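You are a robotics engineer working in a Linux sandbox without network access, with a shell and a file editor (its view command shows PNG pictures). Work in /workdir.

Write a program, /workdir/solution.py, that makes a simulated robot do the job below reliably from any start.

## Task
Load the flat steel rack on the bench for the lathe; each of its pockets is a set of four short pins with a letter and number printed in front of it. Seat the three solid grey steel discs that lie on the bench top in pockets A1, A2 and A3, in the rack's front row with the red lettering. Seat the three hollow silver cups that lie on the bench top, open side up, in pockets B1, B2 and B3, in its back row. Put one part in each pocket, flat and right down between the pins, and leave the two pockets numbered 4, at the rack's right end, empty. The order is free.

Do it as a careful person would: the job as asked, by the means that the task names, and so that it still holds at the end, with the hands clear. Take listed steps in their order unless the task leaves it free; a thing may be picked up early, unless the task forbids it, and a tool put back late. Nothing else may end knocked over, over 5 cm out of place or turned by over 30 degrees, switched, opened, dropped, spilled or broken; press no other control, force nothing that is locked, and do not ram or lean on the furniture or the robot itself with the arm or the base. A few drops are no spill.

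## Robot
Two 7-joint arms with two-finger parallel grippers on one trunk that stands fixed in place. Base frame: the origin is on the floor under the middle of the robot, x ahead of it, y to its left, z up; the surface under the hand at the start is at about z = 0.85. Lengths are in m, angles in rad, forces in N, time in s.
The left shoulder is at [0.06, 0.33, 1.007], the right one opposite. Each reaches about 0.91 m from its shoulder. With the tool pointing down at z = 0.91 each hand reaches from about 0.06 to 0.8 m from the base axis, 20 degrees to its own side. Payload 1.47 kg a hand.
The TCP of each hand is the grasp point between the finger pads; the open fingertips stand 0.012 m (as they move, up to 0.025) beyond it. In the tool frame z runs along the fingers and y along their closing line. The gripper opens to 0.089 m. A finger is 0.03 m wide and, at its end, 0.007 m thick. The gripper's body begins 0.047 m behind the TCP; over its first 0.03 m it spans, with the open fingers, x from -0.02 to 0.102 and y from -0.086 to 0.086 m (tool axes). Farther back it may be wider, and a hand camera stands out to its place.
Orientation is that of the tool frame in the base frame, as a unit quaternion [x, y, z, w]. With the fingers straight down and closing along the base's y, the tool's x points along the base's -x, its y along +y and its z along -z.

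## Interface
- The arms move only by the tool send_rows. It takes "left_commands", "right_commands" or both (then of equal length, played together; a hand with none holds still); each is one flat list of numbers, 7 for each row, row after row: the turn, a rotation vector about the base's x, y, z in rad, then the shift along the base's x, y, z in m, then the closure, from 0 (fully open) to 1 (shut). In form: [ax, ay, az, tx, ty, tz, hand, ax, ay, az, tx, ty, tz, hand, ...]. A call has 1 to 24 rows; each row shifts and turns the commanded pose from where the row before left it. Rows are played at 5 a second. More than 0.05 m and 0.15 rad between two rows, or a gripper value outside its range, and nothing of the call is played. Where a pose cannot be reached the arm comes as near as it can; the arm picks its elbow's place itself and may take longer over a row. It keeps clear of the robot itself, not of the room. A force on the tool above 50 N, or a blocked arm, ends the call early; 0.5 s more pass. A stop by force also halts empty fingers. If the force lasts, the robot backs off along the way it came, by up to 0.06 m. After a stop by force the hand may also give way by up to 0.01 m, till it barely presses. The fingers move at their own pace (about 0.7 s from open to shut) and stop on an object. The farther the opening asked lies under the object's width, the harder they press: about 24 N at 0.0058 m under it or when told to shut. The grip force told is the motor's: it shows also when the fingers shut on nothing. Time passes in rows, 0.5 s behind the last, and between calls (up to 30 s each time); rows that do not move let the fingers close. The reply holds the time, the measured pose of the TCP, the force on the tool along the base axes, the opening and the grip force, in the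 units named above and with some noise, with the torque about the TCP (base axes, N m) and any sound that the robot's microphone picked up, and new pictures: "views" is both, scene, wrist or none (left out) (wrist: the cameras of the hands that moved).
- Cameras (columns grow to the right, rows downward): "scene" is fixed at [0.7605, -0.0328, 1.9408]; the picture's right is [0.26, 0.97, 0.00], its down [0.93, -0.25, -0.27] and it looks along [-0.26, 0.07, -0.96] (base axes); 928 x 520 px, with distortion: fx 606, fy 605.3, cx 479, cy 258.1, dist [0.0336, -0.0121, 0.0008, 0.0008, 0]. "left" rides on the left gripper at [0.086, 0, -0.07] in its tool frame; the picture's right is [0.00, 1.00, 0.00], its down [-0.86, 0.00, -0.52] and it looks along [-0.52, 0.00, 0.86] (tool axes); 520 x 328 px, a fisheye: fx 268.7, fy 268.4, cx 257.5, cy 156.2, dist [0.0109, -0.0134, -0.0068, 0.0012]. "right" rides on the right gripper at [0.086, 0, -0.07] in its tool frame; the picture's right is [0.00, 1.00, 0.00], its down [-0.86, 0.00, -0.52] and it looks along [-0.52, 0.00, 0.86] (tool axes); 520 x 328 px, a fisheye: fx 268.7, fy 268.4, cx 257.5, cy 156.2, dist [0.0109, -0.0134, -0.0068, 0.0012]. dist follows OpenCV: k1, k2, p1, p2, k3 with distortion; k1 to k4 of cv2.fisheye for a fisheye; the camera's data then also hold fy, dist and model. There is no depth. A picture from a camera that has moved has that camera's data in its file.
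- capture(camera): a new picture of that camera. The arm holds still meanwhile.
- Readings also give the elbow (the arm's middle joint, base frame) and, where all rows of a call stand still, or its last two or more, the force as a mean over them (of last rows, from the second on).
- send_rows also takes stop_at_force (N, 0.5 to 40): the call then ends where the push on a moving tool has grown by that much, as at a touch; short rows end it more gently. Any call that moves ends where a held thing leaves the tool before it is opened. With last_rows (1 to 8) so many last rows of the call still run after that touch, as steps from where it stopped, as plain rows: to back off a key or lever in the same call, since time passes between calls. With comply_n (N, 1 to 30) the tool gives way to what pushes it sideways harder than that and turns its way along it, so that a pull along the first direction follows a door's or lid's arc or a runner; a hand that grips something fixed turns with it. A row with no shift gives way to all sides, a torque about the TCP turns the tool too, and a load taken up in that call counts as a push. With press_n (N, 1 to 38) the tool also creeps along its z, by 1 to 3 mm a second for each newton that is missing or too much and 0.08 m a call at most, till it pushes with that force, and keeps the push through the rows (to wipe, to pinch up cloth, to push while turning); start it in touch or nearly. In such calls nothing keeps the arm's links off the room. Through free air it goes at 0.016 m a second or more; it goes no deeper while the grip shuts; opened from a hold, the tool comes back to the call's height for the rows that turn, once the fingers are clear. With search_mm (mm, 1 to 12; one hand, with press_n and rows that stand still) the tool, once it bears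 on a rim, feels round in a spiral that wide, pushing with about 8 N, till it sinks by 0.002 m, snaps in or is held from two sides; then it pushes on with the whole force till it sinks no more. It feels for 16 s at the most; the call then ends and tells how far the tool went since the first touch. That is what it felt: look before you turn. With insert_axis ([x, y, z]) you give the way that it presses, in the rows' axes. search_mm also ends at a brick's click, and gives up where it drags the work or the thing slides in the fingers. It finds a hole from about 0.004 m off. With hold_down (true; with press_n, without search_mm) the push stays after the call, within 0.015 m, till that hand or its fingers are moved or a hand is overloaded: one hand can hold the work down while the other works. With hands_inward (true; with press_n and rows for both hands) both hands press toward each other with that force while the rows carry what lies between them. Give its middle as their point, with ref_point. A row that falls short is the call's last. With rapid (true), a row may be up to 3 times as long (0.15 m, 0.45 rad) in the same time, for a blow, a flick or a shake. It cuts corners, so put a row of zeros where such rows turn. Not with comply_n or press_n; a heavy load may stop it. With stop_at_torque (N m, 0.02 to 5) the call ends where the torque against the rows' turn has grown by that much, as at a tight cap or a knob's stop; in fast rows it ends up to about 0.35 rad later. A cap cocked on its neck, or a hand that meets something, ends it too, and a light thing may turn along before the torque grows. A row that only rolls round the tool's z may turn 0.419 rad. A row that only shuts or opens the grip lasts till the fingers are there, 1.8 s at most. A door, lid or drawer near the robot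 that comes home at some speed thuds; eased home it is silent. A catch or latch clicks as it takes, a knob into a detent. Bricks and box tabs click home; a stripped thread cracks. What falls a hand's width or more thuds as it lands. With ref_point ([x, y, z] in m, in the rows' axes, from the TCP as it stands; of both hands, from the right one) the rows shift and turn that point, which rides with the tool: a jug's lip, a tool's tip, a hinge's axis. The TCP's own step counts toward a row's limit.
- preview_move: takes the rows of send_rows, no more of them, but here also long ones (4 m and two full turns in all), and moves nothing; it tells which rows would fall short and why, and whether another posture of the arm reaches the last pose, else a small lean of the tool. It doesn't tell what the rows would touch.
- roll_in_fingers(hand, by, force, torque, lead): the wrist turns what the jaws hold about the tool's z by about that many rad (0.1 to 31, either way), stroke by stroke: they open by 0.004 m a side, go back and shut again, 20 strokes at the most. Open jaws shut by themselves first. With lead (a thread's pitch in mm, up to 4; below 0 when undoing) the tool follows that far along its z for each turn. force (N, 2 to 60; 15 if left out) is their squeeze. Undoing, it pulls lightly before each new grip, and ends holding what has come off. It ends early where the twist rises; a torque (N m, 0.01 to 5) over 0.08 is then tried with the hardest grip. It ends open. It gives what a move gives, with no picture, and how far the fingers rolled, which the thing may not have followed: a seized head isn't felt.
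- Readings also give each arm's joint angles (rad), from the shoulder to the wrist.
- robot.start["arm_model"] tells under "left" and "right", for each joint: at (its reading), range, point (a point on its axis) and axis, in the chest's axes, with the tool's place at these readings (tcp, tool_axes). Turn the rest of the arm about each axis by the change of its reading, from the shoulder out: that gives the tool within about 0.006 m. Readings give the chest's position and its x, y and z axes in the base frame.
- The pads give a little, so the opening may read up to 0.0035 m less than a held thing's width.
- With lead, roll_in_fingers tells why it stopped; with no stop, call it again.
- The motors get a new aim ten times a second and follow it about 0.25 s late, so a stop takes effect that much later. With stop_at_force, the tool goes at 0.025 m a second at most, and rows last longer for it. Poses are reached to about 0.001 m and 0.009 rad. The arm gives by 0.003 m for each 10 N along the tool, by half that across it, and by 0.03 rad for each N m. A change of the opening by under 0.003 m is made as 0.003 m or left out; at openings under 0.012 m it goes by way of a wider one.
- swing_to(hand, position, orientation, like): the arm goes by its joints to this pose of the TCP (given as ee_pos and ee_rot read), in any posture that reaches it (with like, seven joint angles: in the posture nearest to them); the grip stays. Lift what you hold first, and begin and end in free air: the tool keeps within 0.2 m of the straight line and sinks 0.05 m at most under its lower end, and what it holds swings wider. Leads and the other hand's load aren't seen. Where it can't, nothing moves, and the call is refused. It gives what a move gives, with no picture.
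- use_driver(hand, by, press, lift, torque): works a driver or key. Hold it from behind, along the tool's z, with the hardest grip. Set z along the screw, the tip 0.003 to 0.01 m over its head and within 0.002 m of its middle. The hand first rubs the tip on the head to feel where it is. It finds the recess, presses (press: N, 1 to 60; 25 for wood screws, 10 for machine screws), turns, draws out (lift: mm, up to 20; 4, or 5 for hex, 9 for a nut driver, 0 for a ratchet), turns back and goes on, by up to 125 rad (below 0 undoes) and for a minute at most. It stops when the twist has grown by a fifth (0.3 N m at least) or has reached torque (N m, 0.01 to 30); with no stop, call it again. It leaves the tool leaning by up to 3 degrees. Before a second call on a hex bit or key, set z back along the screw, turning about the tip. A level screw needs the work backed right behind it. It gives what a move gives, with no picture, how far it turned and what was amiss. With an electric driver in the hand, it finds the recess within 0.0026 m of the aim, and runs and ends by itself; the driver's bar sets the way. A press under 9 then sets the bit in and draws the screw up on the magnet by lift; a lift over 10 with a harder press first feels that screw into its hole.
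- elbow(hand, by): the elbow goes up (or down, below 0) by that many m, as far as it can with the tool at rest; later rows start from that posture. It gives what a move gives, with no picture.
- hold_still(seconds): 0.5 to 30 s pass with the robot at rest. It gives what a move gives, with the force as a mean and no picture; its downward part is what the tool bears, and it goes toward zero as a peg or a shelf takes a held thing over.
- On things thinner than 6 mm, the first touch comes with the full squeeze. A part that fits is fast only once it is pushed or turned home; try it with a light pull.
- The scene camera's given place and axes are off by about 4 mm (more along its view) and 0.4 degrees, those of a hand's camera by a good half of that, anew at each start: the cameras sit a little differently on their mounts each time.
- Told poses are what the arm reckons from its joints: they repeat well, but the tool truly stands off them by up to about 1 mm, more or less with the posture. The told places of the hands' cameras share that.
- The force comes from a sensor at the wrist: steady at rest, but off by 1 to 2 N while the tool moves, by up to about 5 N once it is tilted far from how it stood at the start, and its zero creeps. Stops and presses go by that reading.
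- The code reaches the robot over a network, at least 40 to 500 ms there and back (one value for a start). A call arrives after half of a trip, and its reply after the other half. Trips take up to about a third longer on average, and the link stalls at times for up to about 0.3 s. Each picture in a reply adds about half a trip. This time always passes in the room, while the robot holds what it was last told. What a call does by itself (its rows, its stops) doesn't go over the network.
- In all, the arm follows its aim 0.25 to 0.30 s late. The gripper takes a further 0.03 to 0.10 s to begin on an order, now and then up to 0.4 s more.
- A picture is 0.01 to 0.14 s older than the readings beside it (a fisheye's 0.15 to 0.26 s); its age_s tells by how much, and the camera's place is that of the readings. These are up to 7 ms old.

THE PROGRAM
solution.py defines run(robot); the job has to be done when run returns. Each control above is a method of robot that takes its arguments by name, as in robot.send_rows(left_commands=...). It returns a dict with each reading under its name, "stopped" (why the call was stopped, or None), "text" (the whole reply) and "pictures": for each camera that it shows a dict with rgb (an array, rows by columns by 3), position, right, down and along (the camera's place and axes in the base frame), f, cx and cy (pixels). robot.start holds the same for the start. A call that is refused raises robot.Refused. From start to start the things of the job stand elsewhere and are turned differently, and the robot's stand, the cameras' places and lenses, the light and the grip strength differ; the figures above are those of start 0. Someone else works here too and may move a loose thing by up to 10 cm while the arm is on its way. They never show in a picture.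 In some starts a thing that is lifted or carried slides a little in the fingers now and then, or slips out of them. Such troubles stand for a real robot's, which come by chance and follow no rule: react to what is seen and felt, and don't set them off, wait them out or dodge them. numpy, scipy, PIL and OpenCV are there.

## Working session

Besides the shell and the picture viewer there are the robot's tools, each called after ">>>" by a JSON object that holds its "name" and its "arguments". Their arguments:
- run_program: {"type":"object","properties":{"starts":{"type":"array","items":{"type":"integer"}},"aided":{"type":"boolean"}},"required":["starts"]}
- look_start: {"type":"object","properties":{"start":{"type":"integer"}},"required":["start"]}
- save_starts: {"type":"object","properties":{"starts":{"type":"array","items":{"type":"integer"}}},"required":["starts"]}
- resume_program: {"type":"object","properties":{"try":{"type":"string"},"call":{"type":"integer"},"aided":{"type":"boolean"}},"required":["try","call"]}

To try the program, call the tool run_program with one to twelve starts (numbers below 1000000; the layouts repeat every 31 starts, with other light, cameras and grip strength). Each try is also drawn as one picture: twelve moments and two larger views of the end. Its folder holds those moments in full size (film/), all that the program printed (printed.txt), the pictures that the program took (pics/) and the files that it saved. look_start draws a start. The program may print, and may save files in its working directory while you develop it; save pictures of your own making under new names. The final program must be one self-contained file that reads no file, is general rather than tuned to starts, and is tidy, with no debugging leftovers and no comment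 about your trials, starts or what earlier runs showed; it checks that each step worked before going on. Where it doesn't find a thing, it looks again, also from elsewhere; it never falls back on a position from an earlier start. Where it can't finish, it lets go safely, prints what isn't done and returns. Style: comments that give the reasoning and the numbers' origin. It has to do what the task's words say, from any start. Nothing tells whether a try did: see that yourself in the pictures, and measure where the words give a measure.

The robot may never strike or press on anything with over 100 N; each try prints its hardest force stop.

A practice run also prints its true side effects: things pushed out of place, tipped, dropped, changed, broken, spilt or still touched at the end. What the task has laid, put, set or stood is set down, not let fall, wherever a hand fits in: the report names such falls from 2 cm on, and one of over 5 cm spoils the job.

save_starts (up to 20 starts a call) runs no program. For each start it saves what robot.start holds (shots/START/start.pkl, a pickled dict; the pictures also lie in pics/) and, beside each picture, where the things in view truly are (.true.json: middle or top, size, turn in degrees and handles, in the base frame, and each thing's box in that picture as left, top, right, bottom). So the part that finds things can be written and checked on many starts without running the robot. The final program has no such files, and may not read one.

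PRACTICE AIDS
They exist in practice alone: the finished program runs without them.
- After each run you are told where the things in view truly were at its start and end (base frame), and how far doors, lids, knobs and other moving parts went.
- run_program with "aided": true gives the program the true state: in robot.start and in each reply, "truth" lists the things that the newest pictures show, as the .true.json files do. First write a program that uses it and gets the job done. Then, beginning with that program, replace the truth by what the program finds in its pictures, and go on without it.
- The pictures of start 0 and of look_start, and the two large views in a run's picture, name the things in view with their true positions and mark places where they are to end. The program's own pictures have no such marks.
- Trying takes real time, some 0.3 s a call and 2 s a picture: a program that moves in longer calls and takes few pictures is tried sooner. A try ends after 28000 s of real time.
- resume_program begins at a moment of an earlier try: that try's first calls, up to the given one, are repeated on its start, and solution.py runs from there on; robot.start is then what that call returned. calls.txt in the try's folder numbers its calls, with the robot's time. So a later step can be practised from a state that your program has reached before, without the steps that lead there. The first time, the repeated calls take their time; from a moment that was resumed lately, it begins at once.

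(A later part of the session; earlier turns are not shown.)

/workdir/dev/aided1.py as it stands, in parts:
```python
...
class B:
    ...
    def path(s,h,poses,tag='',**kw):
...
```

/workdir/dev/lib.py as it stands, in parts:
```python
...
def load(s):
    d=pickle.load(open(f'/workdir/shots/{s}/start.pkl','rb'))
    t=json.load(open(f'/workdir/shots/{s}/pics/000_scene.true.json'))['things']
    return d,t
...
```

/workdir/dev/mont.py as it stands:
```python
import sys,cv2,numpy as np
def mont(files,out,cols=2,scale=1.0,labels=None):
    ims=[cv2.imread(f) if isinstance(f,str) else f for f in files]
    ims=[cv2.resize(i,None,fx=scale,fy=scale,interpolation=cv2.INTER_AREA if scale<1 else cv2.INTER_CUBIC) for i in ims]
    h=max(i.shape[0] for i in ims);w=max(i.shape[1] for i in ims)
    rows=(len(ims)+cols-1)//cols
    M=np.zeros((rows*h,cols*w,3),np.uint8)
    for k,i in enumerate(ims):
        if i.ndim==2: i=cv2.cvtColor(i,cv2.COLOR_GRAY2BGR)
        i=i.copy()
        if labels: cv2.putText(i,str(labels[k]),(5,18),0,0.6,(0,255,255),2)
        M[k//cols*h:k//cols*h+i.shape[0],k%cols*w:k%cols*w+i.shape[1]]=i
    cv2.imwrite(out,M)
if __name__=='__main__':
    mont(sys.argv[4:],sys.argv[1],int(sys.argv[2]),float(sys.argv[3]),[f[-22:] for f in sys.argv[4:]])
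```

>>> {"name": "run_program", "arguments": {"starts": [5,6,21], "aided": true}}

```text
start 5: the program ran to its end; ended at 199 s after 138 calls; force stops 0; side effects: none; picture: runs/004_start5/film.png
truly, at the start (base frame, m): turned bearing cup middle [0.55, 0.2, 0.863], turned -90.0 degrees; rack pocket b1 top [0.765, 0.065, 0.862], turned -90.0 degrees; turned bearing cup middle [0.55, 0.04, 0.863], turned -90.0 degrees; rack pocket b2 top [0.765, -0.045, 0.862], turned -90.0 degrees; turned bearing cup middle [0.55, -0.12, 0.863], turned -90.0 degrees; rack pocket b3 top [0.765, -0.155, 0.862], turned -90.0 degrees; steel billet middle [0.384, -0.058, 0.864], turned 25.0 degrees; rack pocket a1 top [0.665, 0.065, 0.862], turned -90.0 degrees; steel billet middle [0.362, 0.129, 0.864], turned 66.0 degrees; rack pocket a2 top [0.665, -0.045, 0.862], turned -90.0 degrees; steel billet middle [0.407, -0.176, 0.864], turned -116.0 degrees; rack pocket a3 top [0.665, -0.155, 0.862], turned -90.0 degrees; parts scale tare button middle [0.639, 0.205, 0.869], slid to -0.0 (shut 0.0, open 0.002)
truly, at the end (base frame, m): turned bearing cup middle [0.766, 0.064, 0.875], turned -93.0 degrees; rack pocket b1 top [0.765, 0.065, 0.862], turned -90.0 degrees; turned bearing cup middle [0.55, 0.041, 0.863], turned -90.0 degrees; rack pocket b2 top [0.765, -0.045, 0.862], turned -90.0 degrees; turned bearing cup middle [0.765, -0.155, 0.875], turned -90.0 degrees; rack pocket b3 top [0.765, -0.155, 0.862], turned -90.0 degrees; steel billet middle [0.665, 0.065, 0.876], turned 66.0 degrees; rack pocket a1 top [0.665, 0.065, 0.862], turned -90.0 degrees; steel billet middle [0.665, -0.045, 0.876], turned 24.0 degrees; rack pocket a2 top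 [0.665, -0.045, 0.862], turned -90.0 degrees; steel billet middle [0.666, -0.154, 0.876], turned -116.0 degrees; rack pocket a3 top [0.665, -0.155, 0.862], turned -90.0 degrees
truly, parts that move: parts scale tare button slides from 0 (shut) to 2 (open) mm: -0 at the start, -0 to -0 on the way, -0 at the end; left bench drawer slides from 0 (shut) to 380 (open) mm: 0 at the start, 0 to 0 on the way, 0 at the end; spray bottle trigger turns from 0 (shut) to 20 (open) degrees: -0 at the start, -0 to -0 on the way, -0 at the end; right bench drawer slides from 0 (shut) to 380 (open) mm: 0 at the start, 0 to 0 on the way, 0 at the end
': [0.407, -0.176, 0.906], 'size': [0.06, 0.06, 0.028], 'yaw': -116.0, 'tilt': 1, 'foot_top_z': [0.892, 0.92]}
carry right t 181.0 to [ 0.661 -0.155  0.921] err [-0.0005  0.0013  0.0003] [ 0.002 -0.004  0.   ] None [-0.197, 0.405, 0.569, 1.826, -0.511, 0.682, 0.651] [0.1, -0.6, -6.2] 0.06 27.9
{'name': 'steel billet', 'centre': [0.664, -0.153, 0.907], 'size': [0.06, 0.06, 0.028], 'yaw': -116.0, 'tilt': 1, 'foot_top_z': [0.893, 0.922]}
fix right t 182.1 to [ 0.6615 -0.1557  0.9213] err [-0.0001 -0.0012  0.0001] [-0.004  0.006  0.001] None [-0.201, 0.41, 0.569, 1.813, -0.504, 0.7, 0.639] [-0.1, -1.0, -6.2] 0.06 28.0
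{'name': 'steel billet', 'centre': [0.665, -0.155, 0.907], 'size': [0.06, 0.06, 0.028], 'yaw': -116.0, 'tilt': 0, 'foot_top_z': [0.893, 0.922]}
seat right t 185.1 to [ 0.6615 -0.1557  0.895 ] err [-0.0001  0.0003  0.001 ] [ 0.002 -0.002  0.002] None [-0.18, 0.442, 0.538, 1.847, -0.55, 0.63, 0.677] [0.2, -0.5, -5.9] 0.0596 27.5
seat2 right t 188.0 to [ 0.6615 -0.1557  0.885 ] err [0.0001 0.0001 0.0053] [ 0.004 -0.002  0.001] stopped in row 12 (right hand): the force on the tool changed by as much as was asked; the commanded pose now lies on the row's line, as far along as the tool got [-0.175, 0.45, 0.531, 1.848, -0.557, 0.618, 0.684] [0.7, -0.5, -4.2] 0.0596 27.9
      ["stopped in row 12 (right hand): the force on the tool changed by as much as was asked; the commanded pose now lies on the row's line, as far along as the tool got"]
{'name': 'steel billet', 'centre': [0.665, -0.154, 0.876], 'size': [0.06, 0.06, 0.028], 'yaw': -116.0, 'tilt': 0, 'foot_top_z': [0.862, 0.89]}
jaws right t 190.2 to [ 0.6616 -0.1556  0.8903] err [-0.0002 -0.0001 -0.0009] [-0.002 -0.     0.002] None [-0.173, 0.454, 0.529, 1.848, -0.559, 0.618, 0.686] [-0.2, -0.8, -0.4] 0.0756 0.1
up right t 191.7 to [ 0.6615 -0.1557  0.93  ] err [-0.0004 -0.0002  0.    ] [-0.005 -0.008 -0.007] None [-0.187, 0.391, 0.557, 1.815, -0.497, 0.7, 0.644] [-0.1, -0.8, -0.1] 0.0756 0.0
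{'name': 'steel billet', 'centre': [0.666, -0.154, 0.876], 'size': [0.06, 0.06, 0.028], 'yaw': -116.0, 'tilt': 0, 'foot_top_z': [0.862, 0.89]}
up right t 193.2 to [ 0.6315 -0.1557  0.98  ] err [-0.0004  0.0006 -0.0001] [-0.001  0.002  0.004] None [-0.243, 0.236, 0.618, 1.866, -0.358, 0.78, 0.553] [0.0, -0.6, -0.3] 0.0756 0.0
sweep right t 198.5 to [ 0.1456 -0.6383  1.1   ] err [ 0.      0.0001 -0.0006] [ 0.    -0.003 -0.004] None [-1.086, -0.536, -0.155, 2.149, -0.077, 1.524, 0.087] [-0.1, -0.2, -0.1] 0.0756 0.1

start 6: the program ran to its end; ended at 140 s after 125 calls; force stops 0; side effects: none; picture: runs/004_start6/film.png
truly, at the start (base frame, m): turned bearing cup middle [0.601, -0.318, 0.863], turned -135.0 degrees; rack pocket b1 top [0.658, -0.566, 0.862], turned -135.0 degrees; turned bearing cup middle [0.488, -0.431, 0.863], turned -135.0 degrees; rack pocket b2 top [0.58, -0.643, 0.862], turned -135.0 degrees; turned bearing cup middle [0.375, -0.544, 0.863], turned -135.0 degrees; rack pocket b3 top [0.502, -0.721, 0.862], turned -135.0 degrees; steel billet middle [0.478, -0.243, 0.864], turned 81.0 degrees; rack pocket a1 top [0.587, -0.495, 0.862], turned -135.0 degrees; steel billet middle [0.355, -0.296, 0.864], turned 158.0 degrees; rack pocket a2 top [0.509, -0.573, 0.862], turned -135.0 degrees; steel billet middle [0.253, -0.396, 0.864], turned -16.0 degrees; rack pocket a3 top [0.431, -0.65, 0.862], turned -135.0 degrees; gauge plunger middle [0.251, -0.916, 1.06], slid to -0.0 (shut 0.0, open 0.08); parts scale tare button middle [0.668, -0.377, 0.869], slid to -0.0 (shut 0.0, open 0.002)
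truly, at the end (base frame, m): turned bearing cup middle [0.658, -0.567, 0.875], turned -137.0 degrees; rack pocket b1 top [0.658, -0.566, 0.862], turned -135.0 degrees; turned bearing cup middle [0.466, -0.483, 0.863], turned -64.0 degrees; rack pocket b2 top [0.58, -0.643, 0.862], turned -135.0 degrees; turned bearing cup middle [0.377, -0.541, 0.863], turned -135.0 degrees; rack pocket b3 top [0.502, -0.721, 0.862], turned -135.0 degrees; steel billet middle [0.587, -0.495, 0.876], turned 83.0 degrees; rack pocket a1 top [0.587, -0.495, 0.862], turned -135.0 degrees; steel billet middle [0.51, -0.574, 0.876], turned 158.0 degrees; rack pocket a2 top [0.509, -0.573, 0.862], turned -135.0 degrees; steel billet middle [0.431, -0.651, 0.876], turned -20.0 degrees; rack pocket a3 top [0.431, -0.65, 0.862], turned -135.0 degrees
truly, parts that move: gauge plunger slides from 0 (shut) to 80 (open) mm: -0 at the start, -0 to -0 on the way, -0 at the end; parts scale tare button slides from 0 (shut) to 2 (open) mm: -0 at the start, -0 to -0 on the way, -0 at the end; left bench drawer slides from 0 (shut) to 380 (open) mm: 0 at the start, 0 to 0 on the way, 0 at the end
re': [0.253, -0.396, 0.906], 'size': [0.06, 0.06, 0.028], 'yaw': -16.0, 'tilt': 0, 'foot_top_z': [0.892, 0.92]}
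carry right t 126.8 to [ 0.4282 -0.6472  0.921 ] err [-0.0001  0.0013 -0.0003] [-0.006 -0.003 -0.003] None [1.059, -1.548, -1.21, 2.292, -1.614, 1.634, 0.988] [0.6, 0.2, -5.9] 0.0596 24.0
{'name': 'steel billet', 'centre': [0.431, -0.649, 0.902], 'size': [0.06, 0.06, 0.028], 'yaw': -20.0, 'tilt': 1, 'foot_top_z': [0.888, 0.917]}
fix right t 127.8 to [ 0.4281 -0.6469  0.9207] err [-0.0001 -0.0002 -0.0002] [ 0.004 -0.    -0.004] None [1.07, -1.564, -1.204, 2.283, -1.616, 1.651, 0.983] [1.3, 0.0, -6.1] 0.0596 25.1
{'name': 'steel billet', 'centre': [0.431, -0.65, 0.902], 'size': [0.06, 0.06, 0.028], 'yaw': -20.0, 'tilt': 1, 'foot_top_z': [0.888, 0.917]}
seat right t 130.5 to [ 0.4281 -0.6469  0.895 ] err [-0.0004  0.     -0.0001] [-0.003 -0.003  0.004] None [1.044, -1.581, -1.269, 2.318, -1.67, 1.607, 0.983] [1.0, 0.0, -5.6] 0.0596 24.8
seat2 right t 132.2 to [ 0.4281 -0.6469  0.885 ] err [-0.0005 -0.0006  0.0093] [-0.002 -0.001  0.006] stopped in row 6 (right hand): the force on the tool changed by as much as was asked; the commanded pose now lies on the row's line, as far along as the tool got [1.042, -1.578, -1.271, 2.316, -1.67, 1.604, 0.981] [1.2, 0.1, -4.5] 0.0596 24.5
      ["stopped in row 6 (right hand): the force on the tool changed by as much as was asked; the commanded pose now lies on the row's line, as far along as the tool got"]
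{'name': 'steel billet', 'centre': [0.431, -0.65, 0.876], 'size': [0.06, 0.06, 0.028], 'yaw': -19.0, 'tilt': 0, 'foot_top_z': [0.862, 0.891]}
jaws right t 133.5 to [ 0.4276 -0.6475  0.8943] err [ 0.0002 -0.0001  0.0002] [-0.002 -0.002 -0.003] None [1.042, -1.576, -1.272, 2.316, -1.67, 1.602, 0.981] [0.7, 0.2, 0.2] 0.0756 0.2
up right t 134.8 to [ 0.4281 -0.6469  0.93  ] err [ 0.0003  0.0009 -0.0006] [ 0.005  0.001 -0.006] None [1.072, -1.536, -1.19, 2.269, -1.587, 1.649, 0.984] [0.5, 0.2, 0.2] 0.0756 0.0
{'name': 'steel billet', 'centre': [0.431, -0.651, 0.876], 'size': [0.06, 0.06, 0.028], 'yaw': -20.0, 'tilt': 0, 'foot_top_z': [0.862, 0.89]}
up right t 136.0 to [ 0.4069 -0.6257  0.98  ] err [-0.0003 -0.0008  0.0007] [-0.003  0.001  0.004] None [1.047, -1.494, -1.044, 2.286, -1.459, 1.726, 0.99] [0.8, -0.2, 0.1] 0.0756 0.2
sweep right t 139.7 to [-0.0975 -0.6086  1.1   ] err [-0.0005  0.0009  0.0008] [ 0.001 -0.002  0.001] None [0.012, -1.529, -0.585, 1.986, -0.969, 2.412, 1.241] [0.7, -0.4, -0.2] 0.0756 0.0

start 21: the program ran to its end; ended at 153 s after 132 calls; force stops 0; side effects: none; picture: runs/004_start21/film.png
truly, at the start (base frame, m): turned bearing cup middle [0.55, 0.05, 0.863], turned -90.0 degrees; rack pocket b1 top [0.765, -0.085, 0.862], turned -90.0 degrees; turned bearing cup middle [0.55, -0.11, 0.863], turned -90.0 degrees; rack pocket b2 top [0.765, -0.195, 0.862], turned -90.0 degrees; turned bearing cup middle [0.55, -0.27, 0.863], turned -90.0 degrees; rack pocket b3 top [0.765, -0.305, 0.862], turned -90.0 degrees; steel billet middle [0.436, -0.206, 0.864], turned 148.0 degrees; rack pocket a1 top [0.665, -0.085, 0.862], turned -90.0 degrees; steel billet middle [0.358, -0.366, 0.864], turned 79.0 degrees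; rack pocket a2 top [0.665, -0.195, 0.862], turned -90.0 degrees; steel billet middle [0.571, -0.51, 0.864], turned -15.0 degrees; rack pocket a3 top [0.665, -0.305, 0.862], turned -90.0 degrees; parts scale tare button middle [0.639, 0.055, 0.869], slid to -0.0 (shut 0.0, open 0.002)
truly, at the end (base frame, m): turned bearing cup middle [0.767, -0.084, 0.875], turned -87.0 degrees; rack pocket b1 top [0.765, -0.085, 0.862], turned -90.0 degrees; turned bearing cup middle [0.765, -0.196, 0.875], turned -90.0 degrees; rack pocket b2 top [0.765, -0.195, 0.862], turned -90.0 degrees; turned bearing cup middle [0.766, -0.305, 0.875], turned -90.0 degrees; rack pocket b3 top [0.765, -0.305, 0.862], turned -90.0 degrees; steel billet middle [0.664, -0.085, 0.876], turned 149.0 degrees; rack pocket a1 top [0.665, -0.085, 0.862], turned -90.0 degrees; steel billet middle [0.398, -0.4, 0.864], turned 59.0 degrees; rack pocket a2 top [0.665, -0.195, 0.862], turned -90.0 degrees; steel billet middle [0.665, -0.306, 0.876], turned -15.0 degrees; rack pocket a3 top [0.665, -0.305, 0.862], turned -90.0 degrees
truly, parts that move: parts scale tare button slides from 0 (shut) to 2 (open) mm: -0 at the start, -0 to -0 on the way, -0 at the end; left bench drawer slides from 0 (shut) to 380 (open) mm: 0 at the start, 0 to 0 on the way, 0 at the end; right bench drawer slides from 0 (shut) to 380 (open) mm: 0 at the start, 0 to 0 on the way, 0 at the end; gauge plunger slides from 0 (shut) to 80 (open) mm: -0 at the start, -0 to -0 on the way, -0 at the end
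: 'steel billet', 'centre': [0.571, -0.509, 0.905], 'size': [0.06, 0.06, 0.028], 'yaw': -15.0, 'tilt': 0, 'foot_top_z': [0.891, 0.919]}
carry right t 138.4 to [ 0.661 -0.305  0.921] err [ 0.0008 -0.0013 -0.0011] [-0.002  0.    -0.002] None [0.304, 0.279, -0.274, 1.962, 0.101, 0.564, -0.023] [-0.4, 0.6, -6.3] 0.06 28.1
{'name': 'steel billet', 'centre': [0.666, -0.306, 0.905], 'size': [0.06, 0.06, 0.028], 'yaw': -15.0, 'tilt': 0, 'foot_top_z': [0.89, 0.919]}
fix right t 139.3 to [ 0.6608 -0.3053  0.9199] err [-0.0001  0.001   0.0005] [-0.002  0.    -0.   ] None [0.305, 0.276, -0.272, 1.967, 0.099, 0.562, -0.021] [-0.4, 0.8, -6.5] 0.06 27.9
{'name': 'steel billet', 'centre': [0.665, -0.305, 0.905], 'size': [0.06, 0.06, 0.028], 'yaw': -15.0, 'tilt': 0, 'foot_top_z': [0.891, 0.919]}
seat right t 141.8 to [ 0.6608 -0.3053  0.895 ] err [-0.0003 -0.0001 -0.0001] [ 0.006  0.004 -0.001] None [0.286, 0.314, -0.255, 1.99, 0.134, 0.504, -0.049] [-0.2, 1.1, -6.4] 0.06 27.5
seat2 right t 144.2 to [ 0.6608 -0.3053  0.885 ] err [ 0.0003 -0.0001  0.0069] [-0.002  0.     0.002] stopped in row 9 (right hand): the force on the tool changed by as much as was asked; the commanded pose now lies on the row's line, as far along as the tool got [0.293, 0.321, -0.258, 1.993, 0.122, 0.49, -0.038] [-0.4, 0.8, -4.5] 0.06 28.1
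      ["stopped in row 9 (right hand): the force on the tool changed by as much as was asked; the commanded pose now lies on the row's line, as far along as the tool got"]
{'name': 'steel billet', 'centre': [0.665, -0.306, 0.876], 'size': [0.06, 0.06, 0.028], 'yaw': -15.0, 'tilt': 0, 'foot_top_z': [0.862, 0.89]}
jaws right t 146.0 to [ 0.6611 -0.3054  0.8919] err [ 0.      0.0001 -0.0011] [0. 0. 0.] None [0.291, 0.323, -0.258, 1.993, 0.122, 0.489, -0.038] [-0.4, 0.9, -0.5] 0.0755 0.1
up right t 147.5 to [ 0.6608 -0.3053  0.93  ] err [-0.0007 -0.0009 -0.0001] [-0.    -0.004  0.   ] None [0.3, 0.258, -0.271, 1.963, 0.093, 0.576, -0.019] [-0.5, 0.9, -0.4] 0.0755 0.2
{'name': 'steel billet', 'centre': [0.665, -0.306, 0.876], 'size': [0.06, 0.06, 0.028], 'yaw': -15.0, 'tilt': 0, 'foot_top_z': [0.862, 0.89]}
up right t 148.7 to [ 0.6308 -0.3053  0.98  ] err [0.0001 0.0011 0.0002] [ 0.    -0.004  0.   ] None [0.325, 0.101, -0.283, 2.009, 0.019, 0.681, 0.035] [-0.5, 0.8, 0.1] 0.0755 0.0
sweep right t 153.1 to [ 0.1456 -0.6383  1.1   ] err [ 0.0004  0.0003 -0.0009] [ 0.005 -0.006  0.006] None [-0.408, -0.689, -0.593, 2.131, -0.356, 1.607, 0.394] [0.0, 0.3, 0.2] 0.0755 0.1
```

```bash
cd /workdir/runs; for r in 004_start5 004_start6; do echo "#### $r"; awk '/^==/{n++} n==2' $r/printed.txt | cut -c1-330; done; echo "### 6 third";  awk '/^==/{n++} n==3' 004_start6/printed.txt | cut -c1-330; echo "### 21"; awk '/^==/{n++} n==5' 004_start21/printed.txt | cut -c1-330; grep -h "sweep" 004_start5/printed.txt | cut -c1-200
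```

```text
#### 004_start5
== turned bearing cup [0.55  0.04  0.863] b2 [ 0.765 -0.045  0.862] right 0.5042920412288502 0.6319164118906909
sweep left t 51.9 to [0.1456 0.6383 1.1   ] err [-0.0001 -0.0002  0.0012] [ 0.001 -0.004 -0.003] None [-0.572, -0.632, -0.496, 2.135, -0.283, 1.576, 0.312] [0.0, -0.1, 0.2] 0.0756 0.1
sweep right t 58.8 to [0.53 0.04 0.99] err [ 0.001  -0.0009  0.0005] [-0.002 -0.002 -0.   ] None [0.55, 0.236, 0.208, 1.773, -0.367, 0.906, 0.941] [0.1, -1.2, -1.0] 0.078 0.0
{'name': 'turned bearing cup', 'centre': [0.55, 0.04, 0.863], 'size': [0.06, 0.06, 0.027], 'yaw': -90.0, 'tilt': 0, 'foot_top_z': [0.85, 0.877]}
hover right t 60.1 to [0.546 0.04  0.92 ] err [-0.0012  0.0009  0.    ] [-0.    -0.002  0.002] None [0.6, 0.34, 0.126, 1.831, -0.405, 0.742, 0.981] [-0.3, -0.9, 0.3] 0.078 0.0
{'name': 'turned bearing cup', 'centre': [0.55, 0.04, 0.863], 'size': [0.06, 0.06, 0.027], 'yaw': -90.0, 'tilt': 0, 'foot_top_z': [0.85, 0.877]}
hover right t 61.3 to [0.546 0.04  0.92 ] err [-0.0001  0.0001 -0.0002] [-0.    -0.002  0.002] None [0.599, 0.342, 0.126, 1.831, -0.405, 0.74, 0.977] [-0.3, -0.6, -0.2] 0.078 0.1
down right t 63.8 to [0.546 0.04  0.879] err [ 0.0001 -0.0002  0.0004] [-0.002  0.004  0.002] None [0.607, 0.401, 0.108, 1.859, -0.44, 0.661, 1.018] [0.0, -0.8, 0.3] 0.078 0.1
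{'name': 'turned bearing cup', 'centre': [0.55, 0.04, 0.863], 'size': [0.06, 0.06, 0.027], 'yaw': -90.0, 'tilt': 0, 'foot_top_z': [0.85, 0.877]}
jaws right t 65.9 to [0.5461 0.0398 0.8794] err [ 0.     -0.0003 -0.0001] [-0.003 -0.    -0.007] None [0.609, 0.403, 0.106, 1.857, -0.44, 0.665, 1.025] [-1.0, -0.5, 0.1] 0.06 27.9
{'name': 'turned bearing cup', 'centre': [0.55, 0.04, 0.864], 'size': [0.06, 0.06, 0.027], 'yaw': -90.0, 'tilt': 0, 'foot_top_z': [0.85, 0.877]}
lift right t 67.6 to [0.5461 0.0395 0.9213] err [-0.0002  0.0004  0.0006] [0.008 0.004 0.003] stopped in row 4 (right hand): the held thing left the tool; the commanded pose is now the measured one [0.592, 0.339, 0.129, 1.829, -0.389, 0.742, 0.965] [-0.2, -0.4, -0.3] 0.0216 3.5
      ['stopped in row 4 (right hand): the held thing left the tool; the commanded pose is now the measured one']
{'name': 'turned bearing cup', 'centre': [0.55, 0.041, 0.863], 'size': [0.06, 0.06, 0.027], 'yaw': -90.0, 'tilt': 0, 'foot_top_z': [0.85, 0.877]}
jaws right t 69.4 to [0.5459 0.0399 0.9219] err [-0.0001  0.      0.0002] [0. 0. 0.] None [0.592, 0.339, 0.129, 1.829, -0.389, 0.742, 0.965] [-0.3, -0.2, -0.1] 0.0888 0.1
 right t 70.5 to [0.5461 0.0395 0.9893] err [-0.0001  0.0001  0.0002] [ 0.002 -0.004  0.002] None [0.588, 0.271, 0.147, 1.73, -0.346, 0.901, 0.904] [0.3, -0.4, -0.2] 0.0888 0.1
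#### 004_start6
== turned bearing cup [ 0.488 -0.431  0.863] b2 [ 0.58  -0.643  0.862] right 0.3410158108614847 0.48144682238763065
sweep right t 39.5 to [ 0.4739 -0.4169  0.99  ] err [-0.0006 -0.001   0.0001] [-0.003 -0.001 -0.   ] None [-0.339, -0.377, 0.202, 2.438, -0.192, 0.798, 0.759] [0.3, -0.1, 0.1] 0.0783 0.0
{'name': 'turned bearing cup', 'centre': [0.488, -0.431, 0.863], 'size': [0.06, 0.06, 0.027], 'yaw': -135.0, 'tilt': 0, 'foot_top_z': [0.85, 0.877]}
hover right t 40.7 to [ 0.4852 -0.4282  0.92  ] err [-0.0003  0.0011  0.0007] [ 0.001 -0.001 -0.002] None [-0.384, -0.227, 0.218, 2.517, -0.279, 0.578, 0.838] [0.2, 0.1, 0.3] 0.0783 0.0
{'name': 'turned bearing cup', 'centre': [0.488, -0.431, 0.863], 'size': [0.06, 0.06, 0.027], 'yaw': -135.0, 'tilt': 0, 'foot_top_z': [0.85, 0.877]}
hover right t 41.8 to [ 0.4852 -0.4282  0.92  ] err [ 0.0002 -0.0012 -0.001 ] [ 0.003 -0.002 -0.002] None [-0.387, -0.222, 0.215, 2.519, -0.283, 0.569, 0.836] [0.7, 0.2, 0.3] 0.0783 0.1
down right t 44.2 to [ 0.4852 -0.4282  0.879 ] err [0.0001 0.0001 0.0003] [ 0.002 -0.001  0.007] None [-0.415, -0.134, 0.234, 2.56, -0.379, 0.449, 0.922] [0.6, 0.5, 0.1] 0.0783 0.1
{'name': 'turned bearing cup', 'centre': [0.488, -0.431, 0.863], 'size': [0.06, 0.06, 0.027], 'yaw': -135.0, 'tilt': 0, 'foot_top_z': [0.85, 0.877]}
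jaws right t 46.2 to [ 0.4853 -0.4281  0.8793] err [0.0001 0.0001 0.0004] [-0.     0.     0.002] None [-0.415, -0.134, 0.234, 2.559, -0.38, 0.45, 0.922] [0.6, 0.4, 0.5] 0.0601 24.6
{'name': 'turned bearing cup', 'centre': [0.489, -0.431, 0.863], 'size': [0.06, 0.06, 0.027], 'yaw': -135.0, 'tilt': 0, 'foot_top_z': [0.85, 0.877]}
lift right t 47.9 to [ 0.4854 -0.428   0.9217] err [-0.0004  0.0001  0.0005] [ 0.001 -0.001 -0.002] None [-0.379, -0.229, 0.213, 2.515, -0.278, 0.583, 0.833] [1.0, 0.5, -2.2] 0.0601 24.6
{'name': 'turned bearing cup', 'centre': [0.488, -0.431, 0.906], 'size': [0.06, 0.06, 0.027], 'yaw': -135.0, 'tilt': 0, 'foot_top_z': [0.893, 0.92]}
carry right t 49.6 to [ 0.5772 -0.6402  0.921 ] err [-0.0452  0.1049  0.0003] [-0.003  0.005  0.001] stopped in row 6 (right hand): the held thing left the tool; the commanded pose is now the measured one [-0.468, 0.017, 0.093, 2.271, -0.276, 0.55, 0.623] [0.5, 0.5, 0.3] 0.0008 3.4
      ['stopped in row 6 (right hand): the held thing left the tool; the commanded pose is now the measured one']
{'name': 'turned bearing cup', 'centre': [0.466, -0.483, 0.864], 'size': [0.06, 0.06, 0.027], 'yaw': -64.0, 'tilt': 0, 'foot_top_z': [0.85, 0.877]}
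jaws right t 51.2 to [ 0.532  -0.5353  0.9213] err [-0.0001 -0.0002  0.    ] [ 0.    -0.    -0.002] None [-0.468, 0.017, 0.091, 2.271, -0.278, 0.55, 0.625] [0.8, 0.2, 0.0] 0.0884 0.1
 right t 52.3 to [ 0.5319 -0.5355  0.9913] err [-0.0003  0.0003 -0.0011] [ 0.004  0.    -0.002] None [-0.456, -0.079, 0.087, 2.169, -0.194, 0.742, 0.543] [0.9, 0.2, 0.0] 0.0884 0.1
### 6 third
== turned bearing cup [ 0.375 -0.544  0.863] b3 [ 0.502 -0.721  0.862] right 0.278755577644275 0.46309461809458363
sweep right t 54.1 to [ 0.3609 -0.5299  0.99  ] err [0.0006 0.0002 0.0005] [-0.006 -0.002  0.001] None [-0.492, -0.654, -0.047, 2.66, -0.164, 0.796, 0.344] [0.8, 0.6, 0.4] 0.0783 0.1
{'name': 'turned bearing cup', 'centre': [0.375, -0.544, 0.863], 'size': [0.06, 0.06, 0.027], 'yaw': -135.0, 'tilt': 0, 'foot_top_z': [0.85, 0.877]}
hover right t 55.3 to [ 0.3722 -0.5412  0.92  ] err [-0.0003 -0.0004  0.0007] [ 0.002  0.001 -0.   ] None [-0.515, -0.476, -0.063, 2.751, -0.195, 0.534, 0.361] [1.2, 0.4, 0.4] 0.0783 0.2
{'name': 'turned bearing cup', 'centre': [0.375, -0.544, 0.863], 'size': [0.06, 0.06, 0.027], 'yaw': -135.0, 'tilt': 0, 'foot_top_z': [0.85, 0.877]}
hover right t 56.4 to [ 0.3722 -0.5412  0.92  ] err [ 0.0001  0.0002 -0.0003] [ 0.002  0.001 -0.   ] None [-0.515, -0.475, -0.061, 2.752, -0.197, 0.529, 0.363] [1.1, 0.1, 0.1] 0.0783 0.1
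down right t 58.9 to [ 0.3722 -0.5412  0.879 ] err [-0.0003  0.0009  0.0003] [ 0.002  0.001 -0.   ] None [-0.543, -0.37, -0.049, 2.81, -0.234, 0.368, 0.396] [0.9, 0.0, 0.2] 0.0783 0.1
{'name': 'turned bearing cup', 'centre': [0.375, -0.544, 0.863], 'size': [0.06, 0.06, 0.027], 'yaw': -135.0, 'tilt': 0, 'foot_top_z': [0.85, 0.877]}
jaws right t 60.9 to [ 0.3719 -0.5403  0.8793] err [-0.0002 -0.0001  0.0003] [0. 0. 0.] None [-0.543, -0.372, -0.051, 2.81, -0.234, 0.368, 0.396] [0.7, -0.1, 0.3] 0.0601 25.2
{'name': 'turned bearing cup', 'centre': [0.375, -0.544, 0.863], 'size': [0.06, 0.06, 0.027], 'yaw': -135.0, 'tilt': 0, 'foot_top_z': [0.85, 0.877]}
lift right t 62.7 to [ 0.3717 -0.5404  0.9216] err [ 0.0007 -0.0005  0.0002] [-0.002 -0.006  0.002] stopped in row 4 (right hand): the held thing left the tool; the commanded pose is now the measured one [-0.515, -0.483, -0.063, 2.756, -0.197, 0.527, 0.363] [0.9, 0.2, 0.4] 0.0376 2.6
      ['stopped in row 4 (right hand): the held thing left the tool; the commanded pose is now the measured one']
{'name': 'turned bearing cup', 'centre': [0.377, -0.541, 0.863], 'size': [0.06, 0.06, 0.027], 'yaw': -135.0, 'tilt': 0, 'foot_top_z': [0.85, 0.877]}
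jaws right t 64.3 to [ 0.3724 -0.5409  0.9218] err [0.0001 0.     0.0001] [0. 0. 0.] None [-0.515, -0.483, -0.063, 2.756, -0.197, 0.527, 0.363] [0.9, 0.1, 0.3] 0.0888 0.1
 right t 65.4 to [ 0.3717 -0.5404  0.9896] err [-0.0003  0.0001  0.0007] [-0.002 -0.004 -0.001] None [-0.49, -0.595, -0.063, 2.623, -0.164, 0.773, 0.332] [0.9, -0.2, 1.3] 0.0888 0.0
### 21
== steel billet [ 0.358 -0.366  0.864] a2 [ 0.665 -0.195  0.862] right 0.21822649519561763 0.49314059883033434
sweep right t 114.8 to [ 0.338 -0.366  0.99 ] err [0.0002 0.0003 0.0011] [0.002 0.    0.002] None [-0.038, -1.044, -0.11, 2.841, -0.066, 0.995, -0.086] [-0.2, 0.6, -0.4] 0.0785 0.1
{'name': 'steel billet', 'centre': [0.358, -0.366, 0.864], 'size': [0.06, 0.06, 0.028], 'yaw': 79.0, 'tilt': 0, 'foot_top_z': [0.85, 0.878]}
hover right t 115.8 to [ 0.354 -0.366  0.92 ] err [0.0005 0.0001 0.0004] [0.002 0.004 0.   ] None [-0.04, -0.883, -0.131, 2.981, -0.082, 0.698, -0.089] [-0.6, 0.8, -0.1] 0.0785 0.2
{'name': 'steel billet', 'centre': [0.372, -0.395, 0.864], 'size': [0.06, 0.06, 0.028], 'yaw': 80.0, 'tilt': 0, 'foot_top_z': [0.85, 0.878]}
hover right t 117.5 to [ 0.368 -0.395  0.92 ] err [-0.0003  0.0001 -0.0013] [-0.008  0.     0.001] None [-0.075, -0.785, -0.199, 2.939, -0.112, 0.635, -0.166] [-0.1, 1.1, -0.5] 0.0785 0.1
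down right t 119.4 to [ 0.368 -0.395  0.879] err [0.0001 0.     0.0181] [-0.002 -0.004 -0.   ] stopped in row 7 (right hand): the force on the tool changed by as much as was asked; the commanded pose now lies on the row's line, as far along as the tool got [-0.073, -0.73, -0.22, 2.979, -0.11, 0.538, -0.178] [-0.6, 1.5, 0.6] 0.07
      ["stopped in row 7 (right hand): the force on the tool changed by as much as was asked; the commanded pose now lies on the row's line, as far along as the tool got"]
{'name': 'steel billet', 'centre': [0.387, -0.421, 0.864], 'size': [0.06, 0.06, 0.028], 'yaw': 82.0, 'tilt': 0, 'foot_top_z': [0.85, 0.878]}
jaws right t 120.9 to [ 0.3681 -0.395   0.8971] err [ 0.0014 -0.0009  0.0072] [ 0.003 -0.004 -0.006] None [-0.075, -0.744, -0.216, 2.965, -0.108, 0.56, -0.173] [-2.1, -0.7, 11.2] 0.0 22.6
{'name': 'steel billet', 'centre': [0.398, -0.4, 0.864], 'size': [0.06, 0.06, 0.028], 'yaw': 59.0, 'tilt': 0, 'foot_top_z': [0.85, 0.878]}
lift right t 123.1 to [ 0.3695 -0.3959  0.9463] err [-0.0014  0.0006 -0.0083] [-0.001  0.006  0.004] None [-0.07, -0.812, -0.197, 2.89, -0.101, 0.719, -0.171] [-0.5, 0.9, -0.4] 0.0 22.9
{'name': 'steel billet', 'centre': [0.398, -0.4, 0.864], 'size': [0.06, 0.06, 0.028], 'yaw': 59.0, 'tilt': 0, 'foot_top_z': [0.85, 0.878]}
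jaws right t 124.6 to [ 0.3681 -0.3953  0.938 ] err [ 0.      0.     -0.0001] [0. 0. 0.] None [-0.07, -0.813, -0.197, 2.89, -0.101, 0.719, -0.171] [-0.4, 0.9, -0.3] 0.0887 0.0
 right t 125.5 to [ 0.3695 -0.3959  1.0143] err [-0.0004  0.      0.0001] [0.001 0.    0.004] None [-0.058, -0.876, -0.171, 2.702, -0.077, 0.965, -0.162] [-0.4, 0.7, -0.5] 0.0887 0.1
sweep left t 8.1 to [0.1456 0.6383 1.1   ] err [-0.0001  0.0006  0.0016] [-0.    -0.003 -0.   ] None [-0.414, -0.684, -0.586, 2.122, -0.354, 1.611, 0.394] [0.4, 0.0, 0.3] 0.0888 0.0
sweep right t 16.1 to [ 0.1456 -0.6383  1.1   ] err [0.0009 0.     0.0012] [ 0.    -0.003  0.001] None [-0.4, -0.689, -0.592, 2.124, -0.361, 1.614, 0.403] [-0.1, -0.5, 0.1] 0.0888 0.1
sweep left t 21.6 to [0.53 0.2  0.99] err [ 0.0002  0.0013 -0.0001] [ 0.006 -0.002  0.003] None [0.284, -0.176, 0.017, 2.279, -0.162, 0.71, 0.412] [0.1, -0.1, 0.2] 0.078 0.1
sweep left t 51.9 to [0.1456 0.6383 1.1   ] err [-0.0001 -0.0002  0.0012] [ 0.001 -0.004 -0.003] None [-0.572, -0.632, -0.496, 2.135, -0.283, 1.576, 0.312] [0.0, -0.1, 0.2] 0.0756 0.1
sweep right t 58.8 to [0.53 0.04 0.99] err [ 0.001  -0.0009  0.0005] [-0.002 -0.002 -0.   ] None [0.55, 0.236, 0.208, 1.773, -0.367, 0.906, 0.941] [0.1, -1.2, -1.0] 0.078 0.0
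sweep right t 72.4 to [ 0.53 -0.12  0.99] err [-0.0003  0.0002 -0.0011] [ 0.001  0.    -0.004] None [0.414, -0.072, 0.056, 2.164, -0.225, 0.749, 0.616] [0.4, -0.9, -0.3] 0.078 0.1
sweep right t 101.4 to [ 0.1456 -0.6383  1.1   ] err [ 0.0006  0.0001 -0.0012] [-0.002  0.001  0.006] None [-0.621, -0.618, -0.464, 2.145, -0.265, 1.562, 0.288] [-0.2, -0.4, -0.5] 0.0756 0.0
sweep left t 105.2 to [0.342 0.129 0.99 ] err [-0.0007 -0.0005  0.0002] [ 0.003 -0.002  0.005] None [0.251, -0.728, 0.442, 2.642, 0.101, 0.892, 0.585] [0.2, 0.0, 0.5] 0.0784 0.1
sweep left t 136.8 to [0.1456 0.6383 1.1   ] err [ 0.     -0.0003  0.0019] [ 0.003 -0.     0.003] None [-0.962, -0.55, -0.239, 2.143, -0.124, 1.534, 0.14] [0.0, -0.1, 0.3] 0.0752 0.0
sweep right t 141.4 to [ 0.364 -0.058  0.99 ] err [-0.0004  0.0001  0.0003] [-0.004 -0.002  0.001] None [0.194, -0.482, 0.593, 2.452, 0.026, 0.843, 0.752] [0.1, -0.8, -0.2] 0.0784 0.1
sweep right t 167.9 to [ 0.387 -0.176  0.99 ] err [-0.0005 -0.0005 -0.0012] [-0.003  0.002  0.004] None [0.033, -0.693, 0.447, 2.634, 0.183, 0.836, 0.325] [0.1, -0.6, -0.1] 0.0784 0.1
sweep right t 198.5 to [ 0.1456 -0.6383  1.1   ] err [ 0.      0.0001 -0.0006] [ 0.    -0.003 -0.004] None [-1.086, -0.536, -0.155, 2.149, -0.077, 1.524, 0.087] [-0.1, -0.2, -0.1] 0.0756 0.1
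```

```bash
cd /workdir; cat > dev/show.py <<'E'
import sys,pickle,numpy as np
sys.path.insert(0,'/workdir/dev')
from mont import mont
run,tags,out=sys.argv[1],sys.argv[2].split(','),sys.argv[3]
L=[]
for r in run.split(','): L+=pickle.load(open(f'/workdir/runs/{r}/log.pkl','rb'))
L=[(i,e) for i,e in enumerate(L) if e['tag'] in tags]
a,b,c=[int(x) for x in sys.argv[4].split(':')] if len(sys.argv)>4 else (0,12,1)
L=L[a:b:c]
mont([e['pic']['rgb'][:,:,::-1] for i,e in L],out,3,1.25,[f"{i} {e['tag']} {e.get('pk','')}" for i,e in L])
E
python3 dev/show.py 004_start5,004_start6,004_start21 over dev/m.png 0:30:2;python3 dev/show.py 004_start21 high,low,around,shut,lifted,seated,after dev/m2.png 7:40:2
```

```text
(no output)
```

View /workdir/dev/m.png

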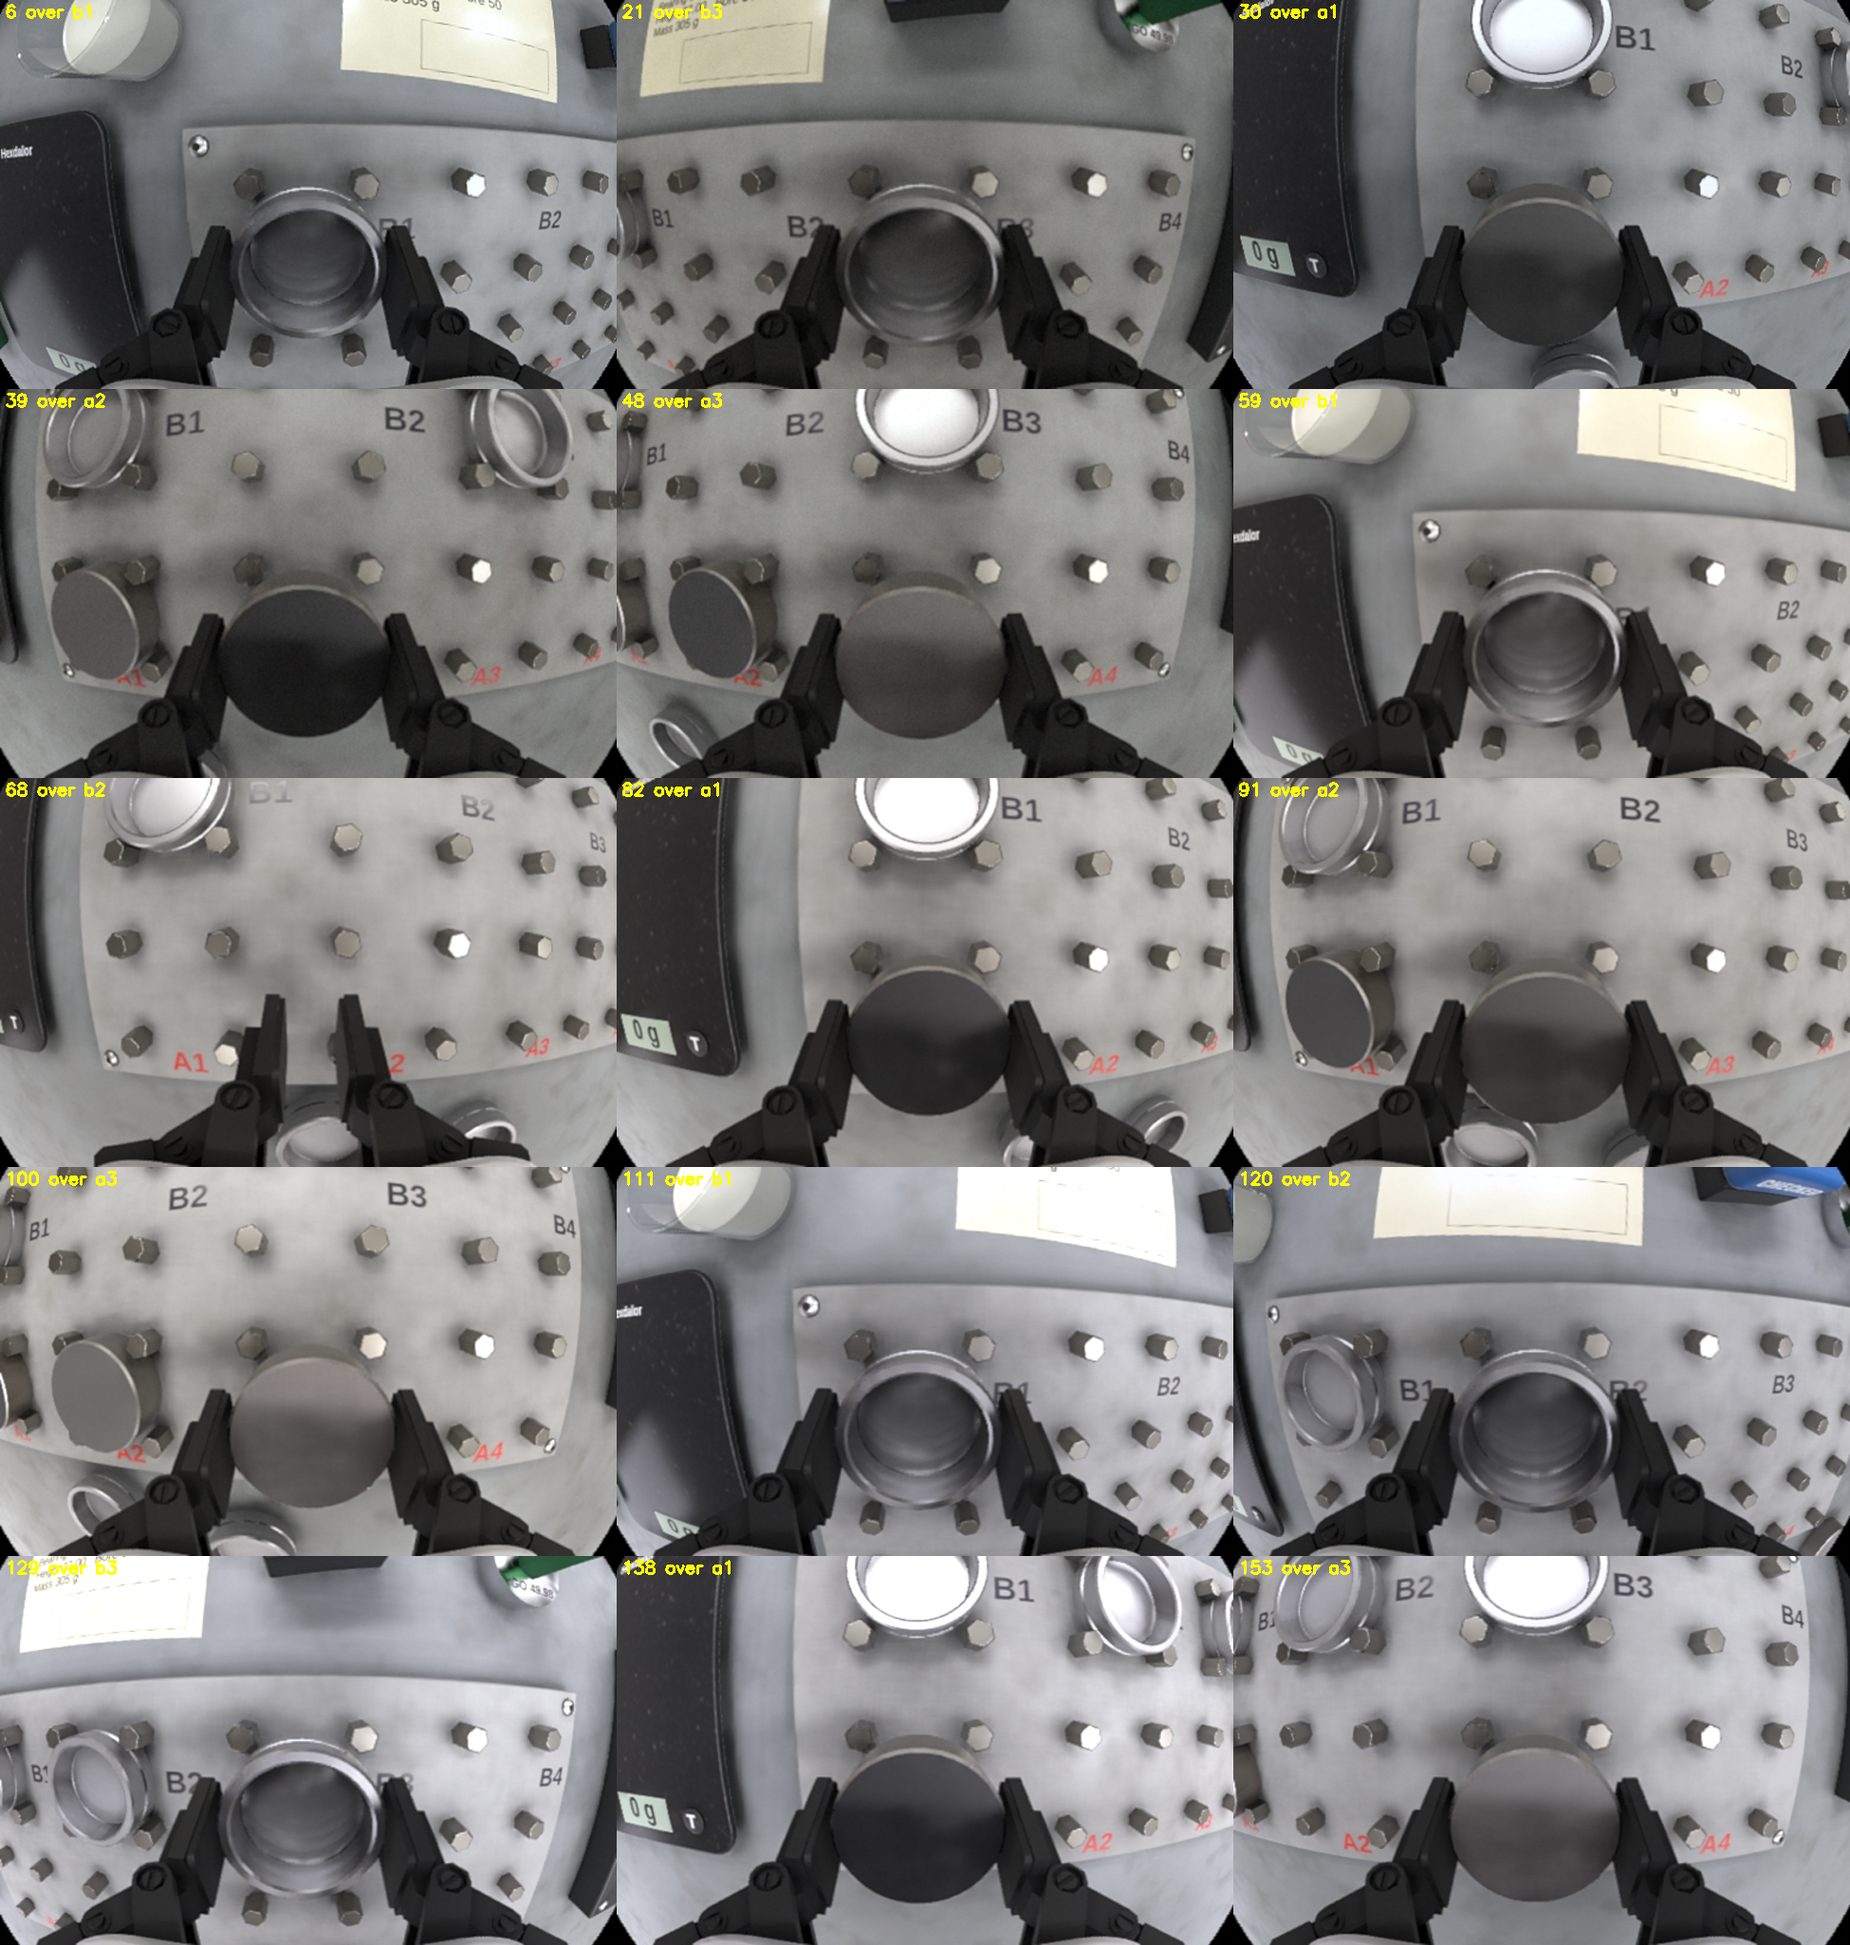

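```bash
cd /workdir; python3 - <<'E'
import sys,pickle; sys.path.insert(0,'dev')
from lib import *
from mont import mont
L=[]
for r in ('004_start5','004_start6','004_start21'): L+=pickle.load(open(f'runs/{r}/log.pkl','rb'))
ims=[L[i]['pic']['rgb'][120:320,130:390,::-1] for i in (6,59,48,100)]+[L[91]['pic']['rgb'][0:200,0:260,::-1],L[138]['pic']['rgb'][0:200,260:520,::-1]]
mont(ims,'dev/m.png',2,3.4)
E
```

```text
(no output)
```

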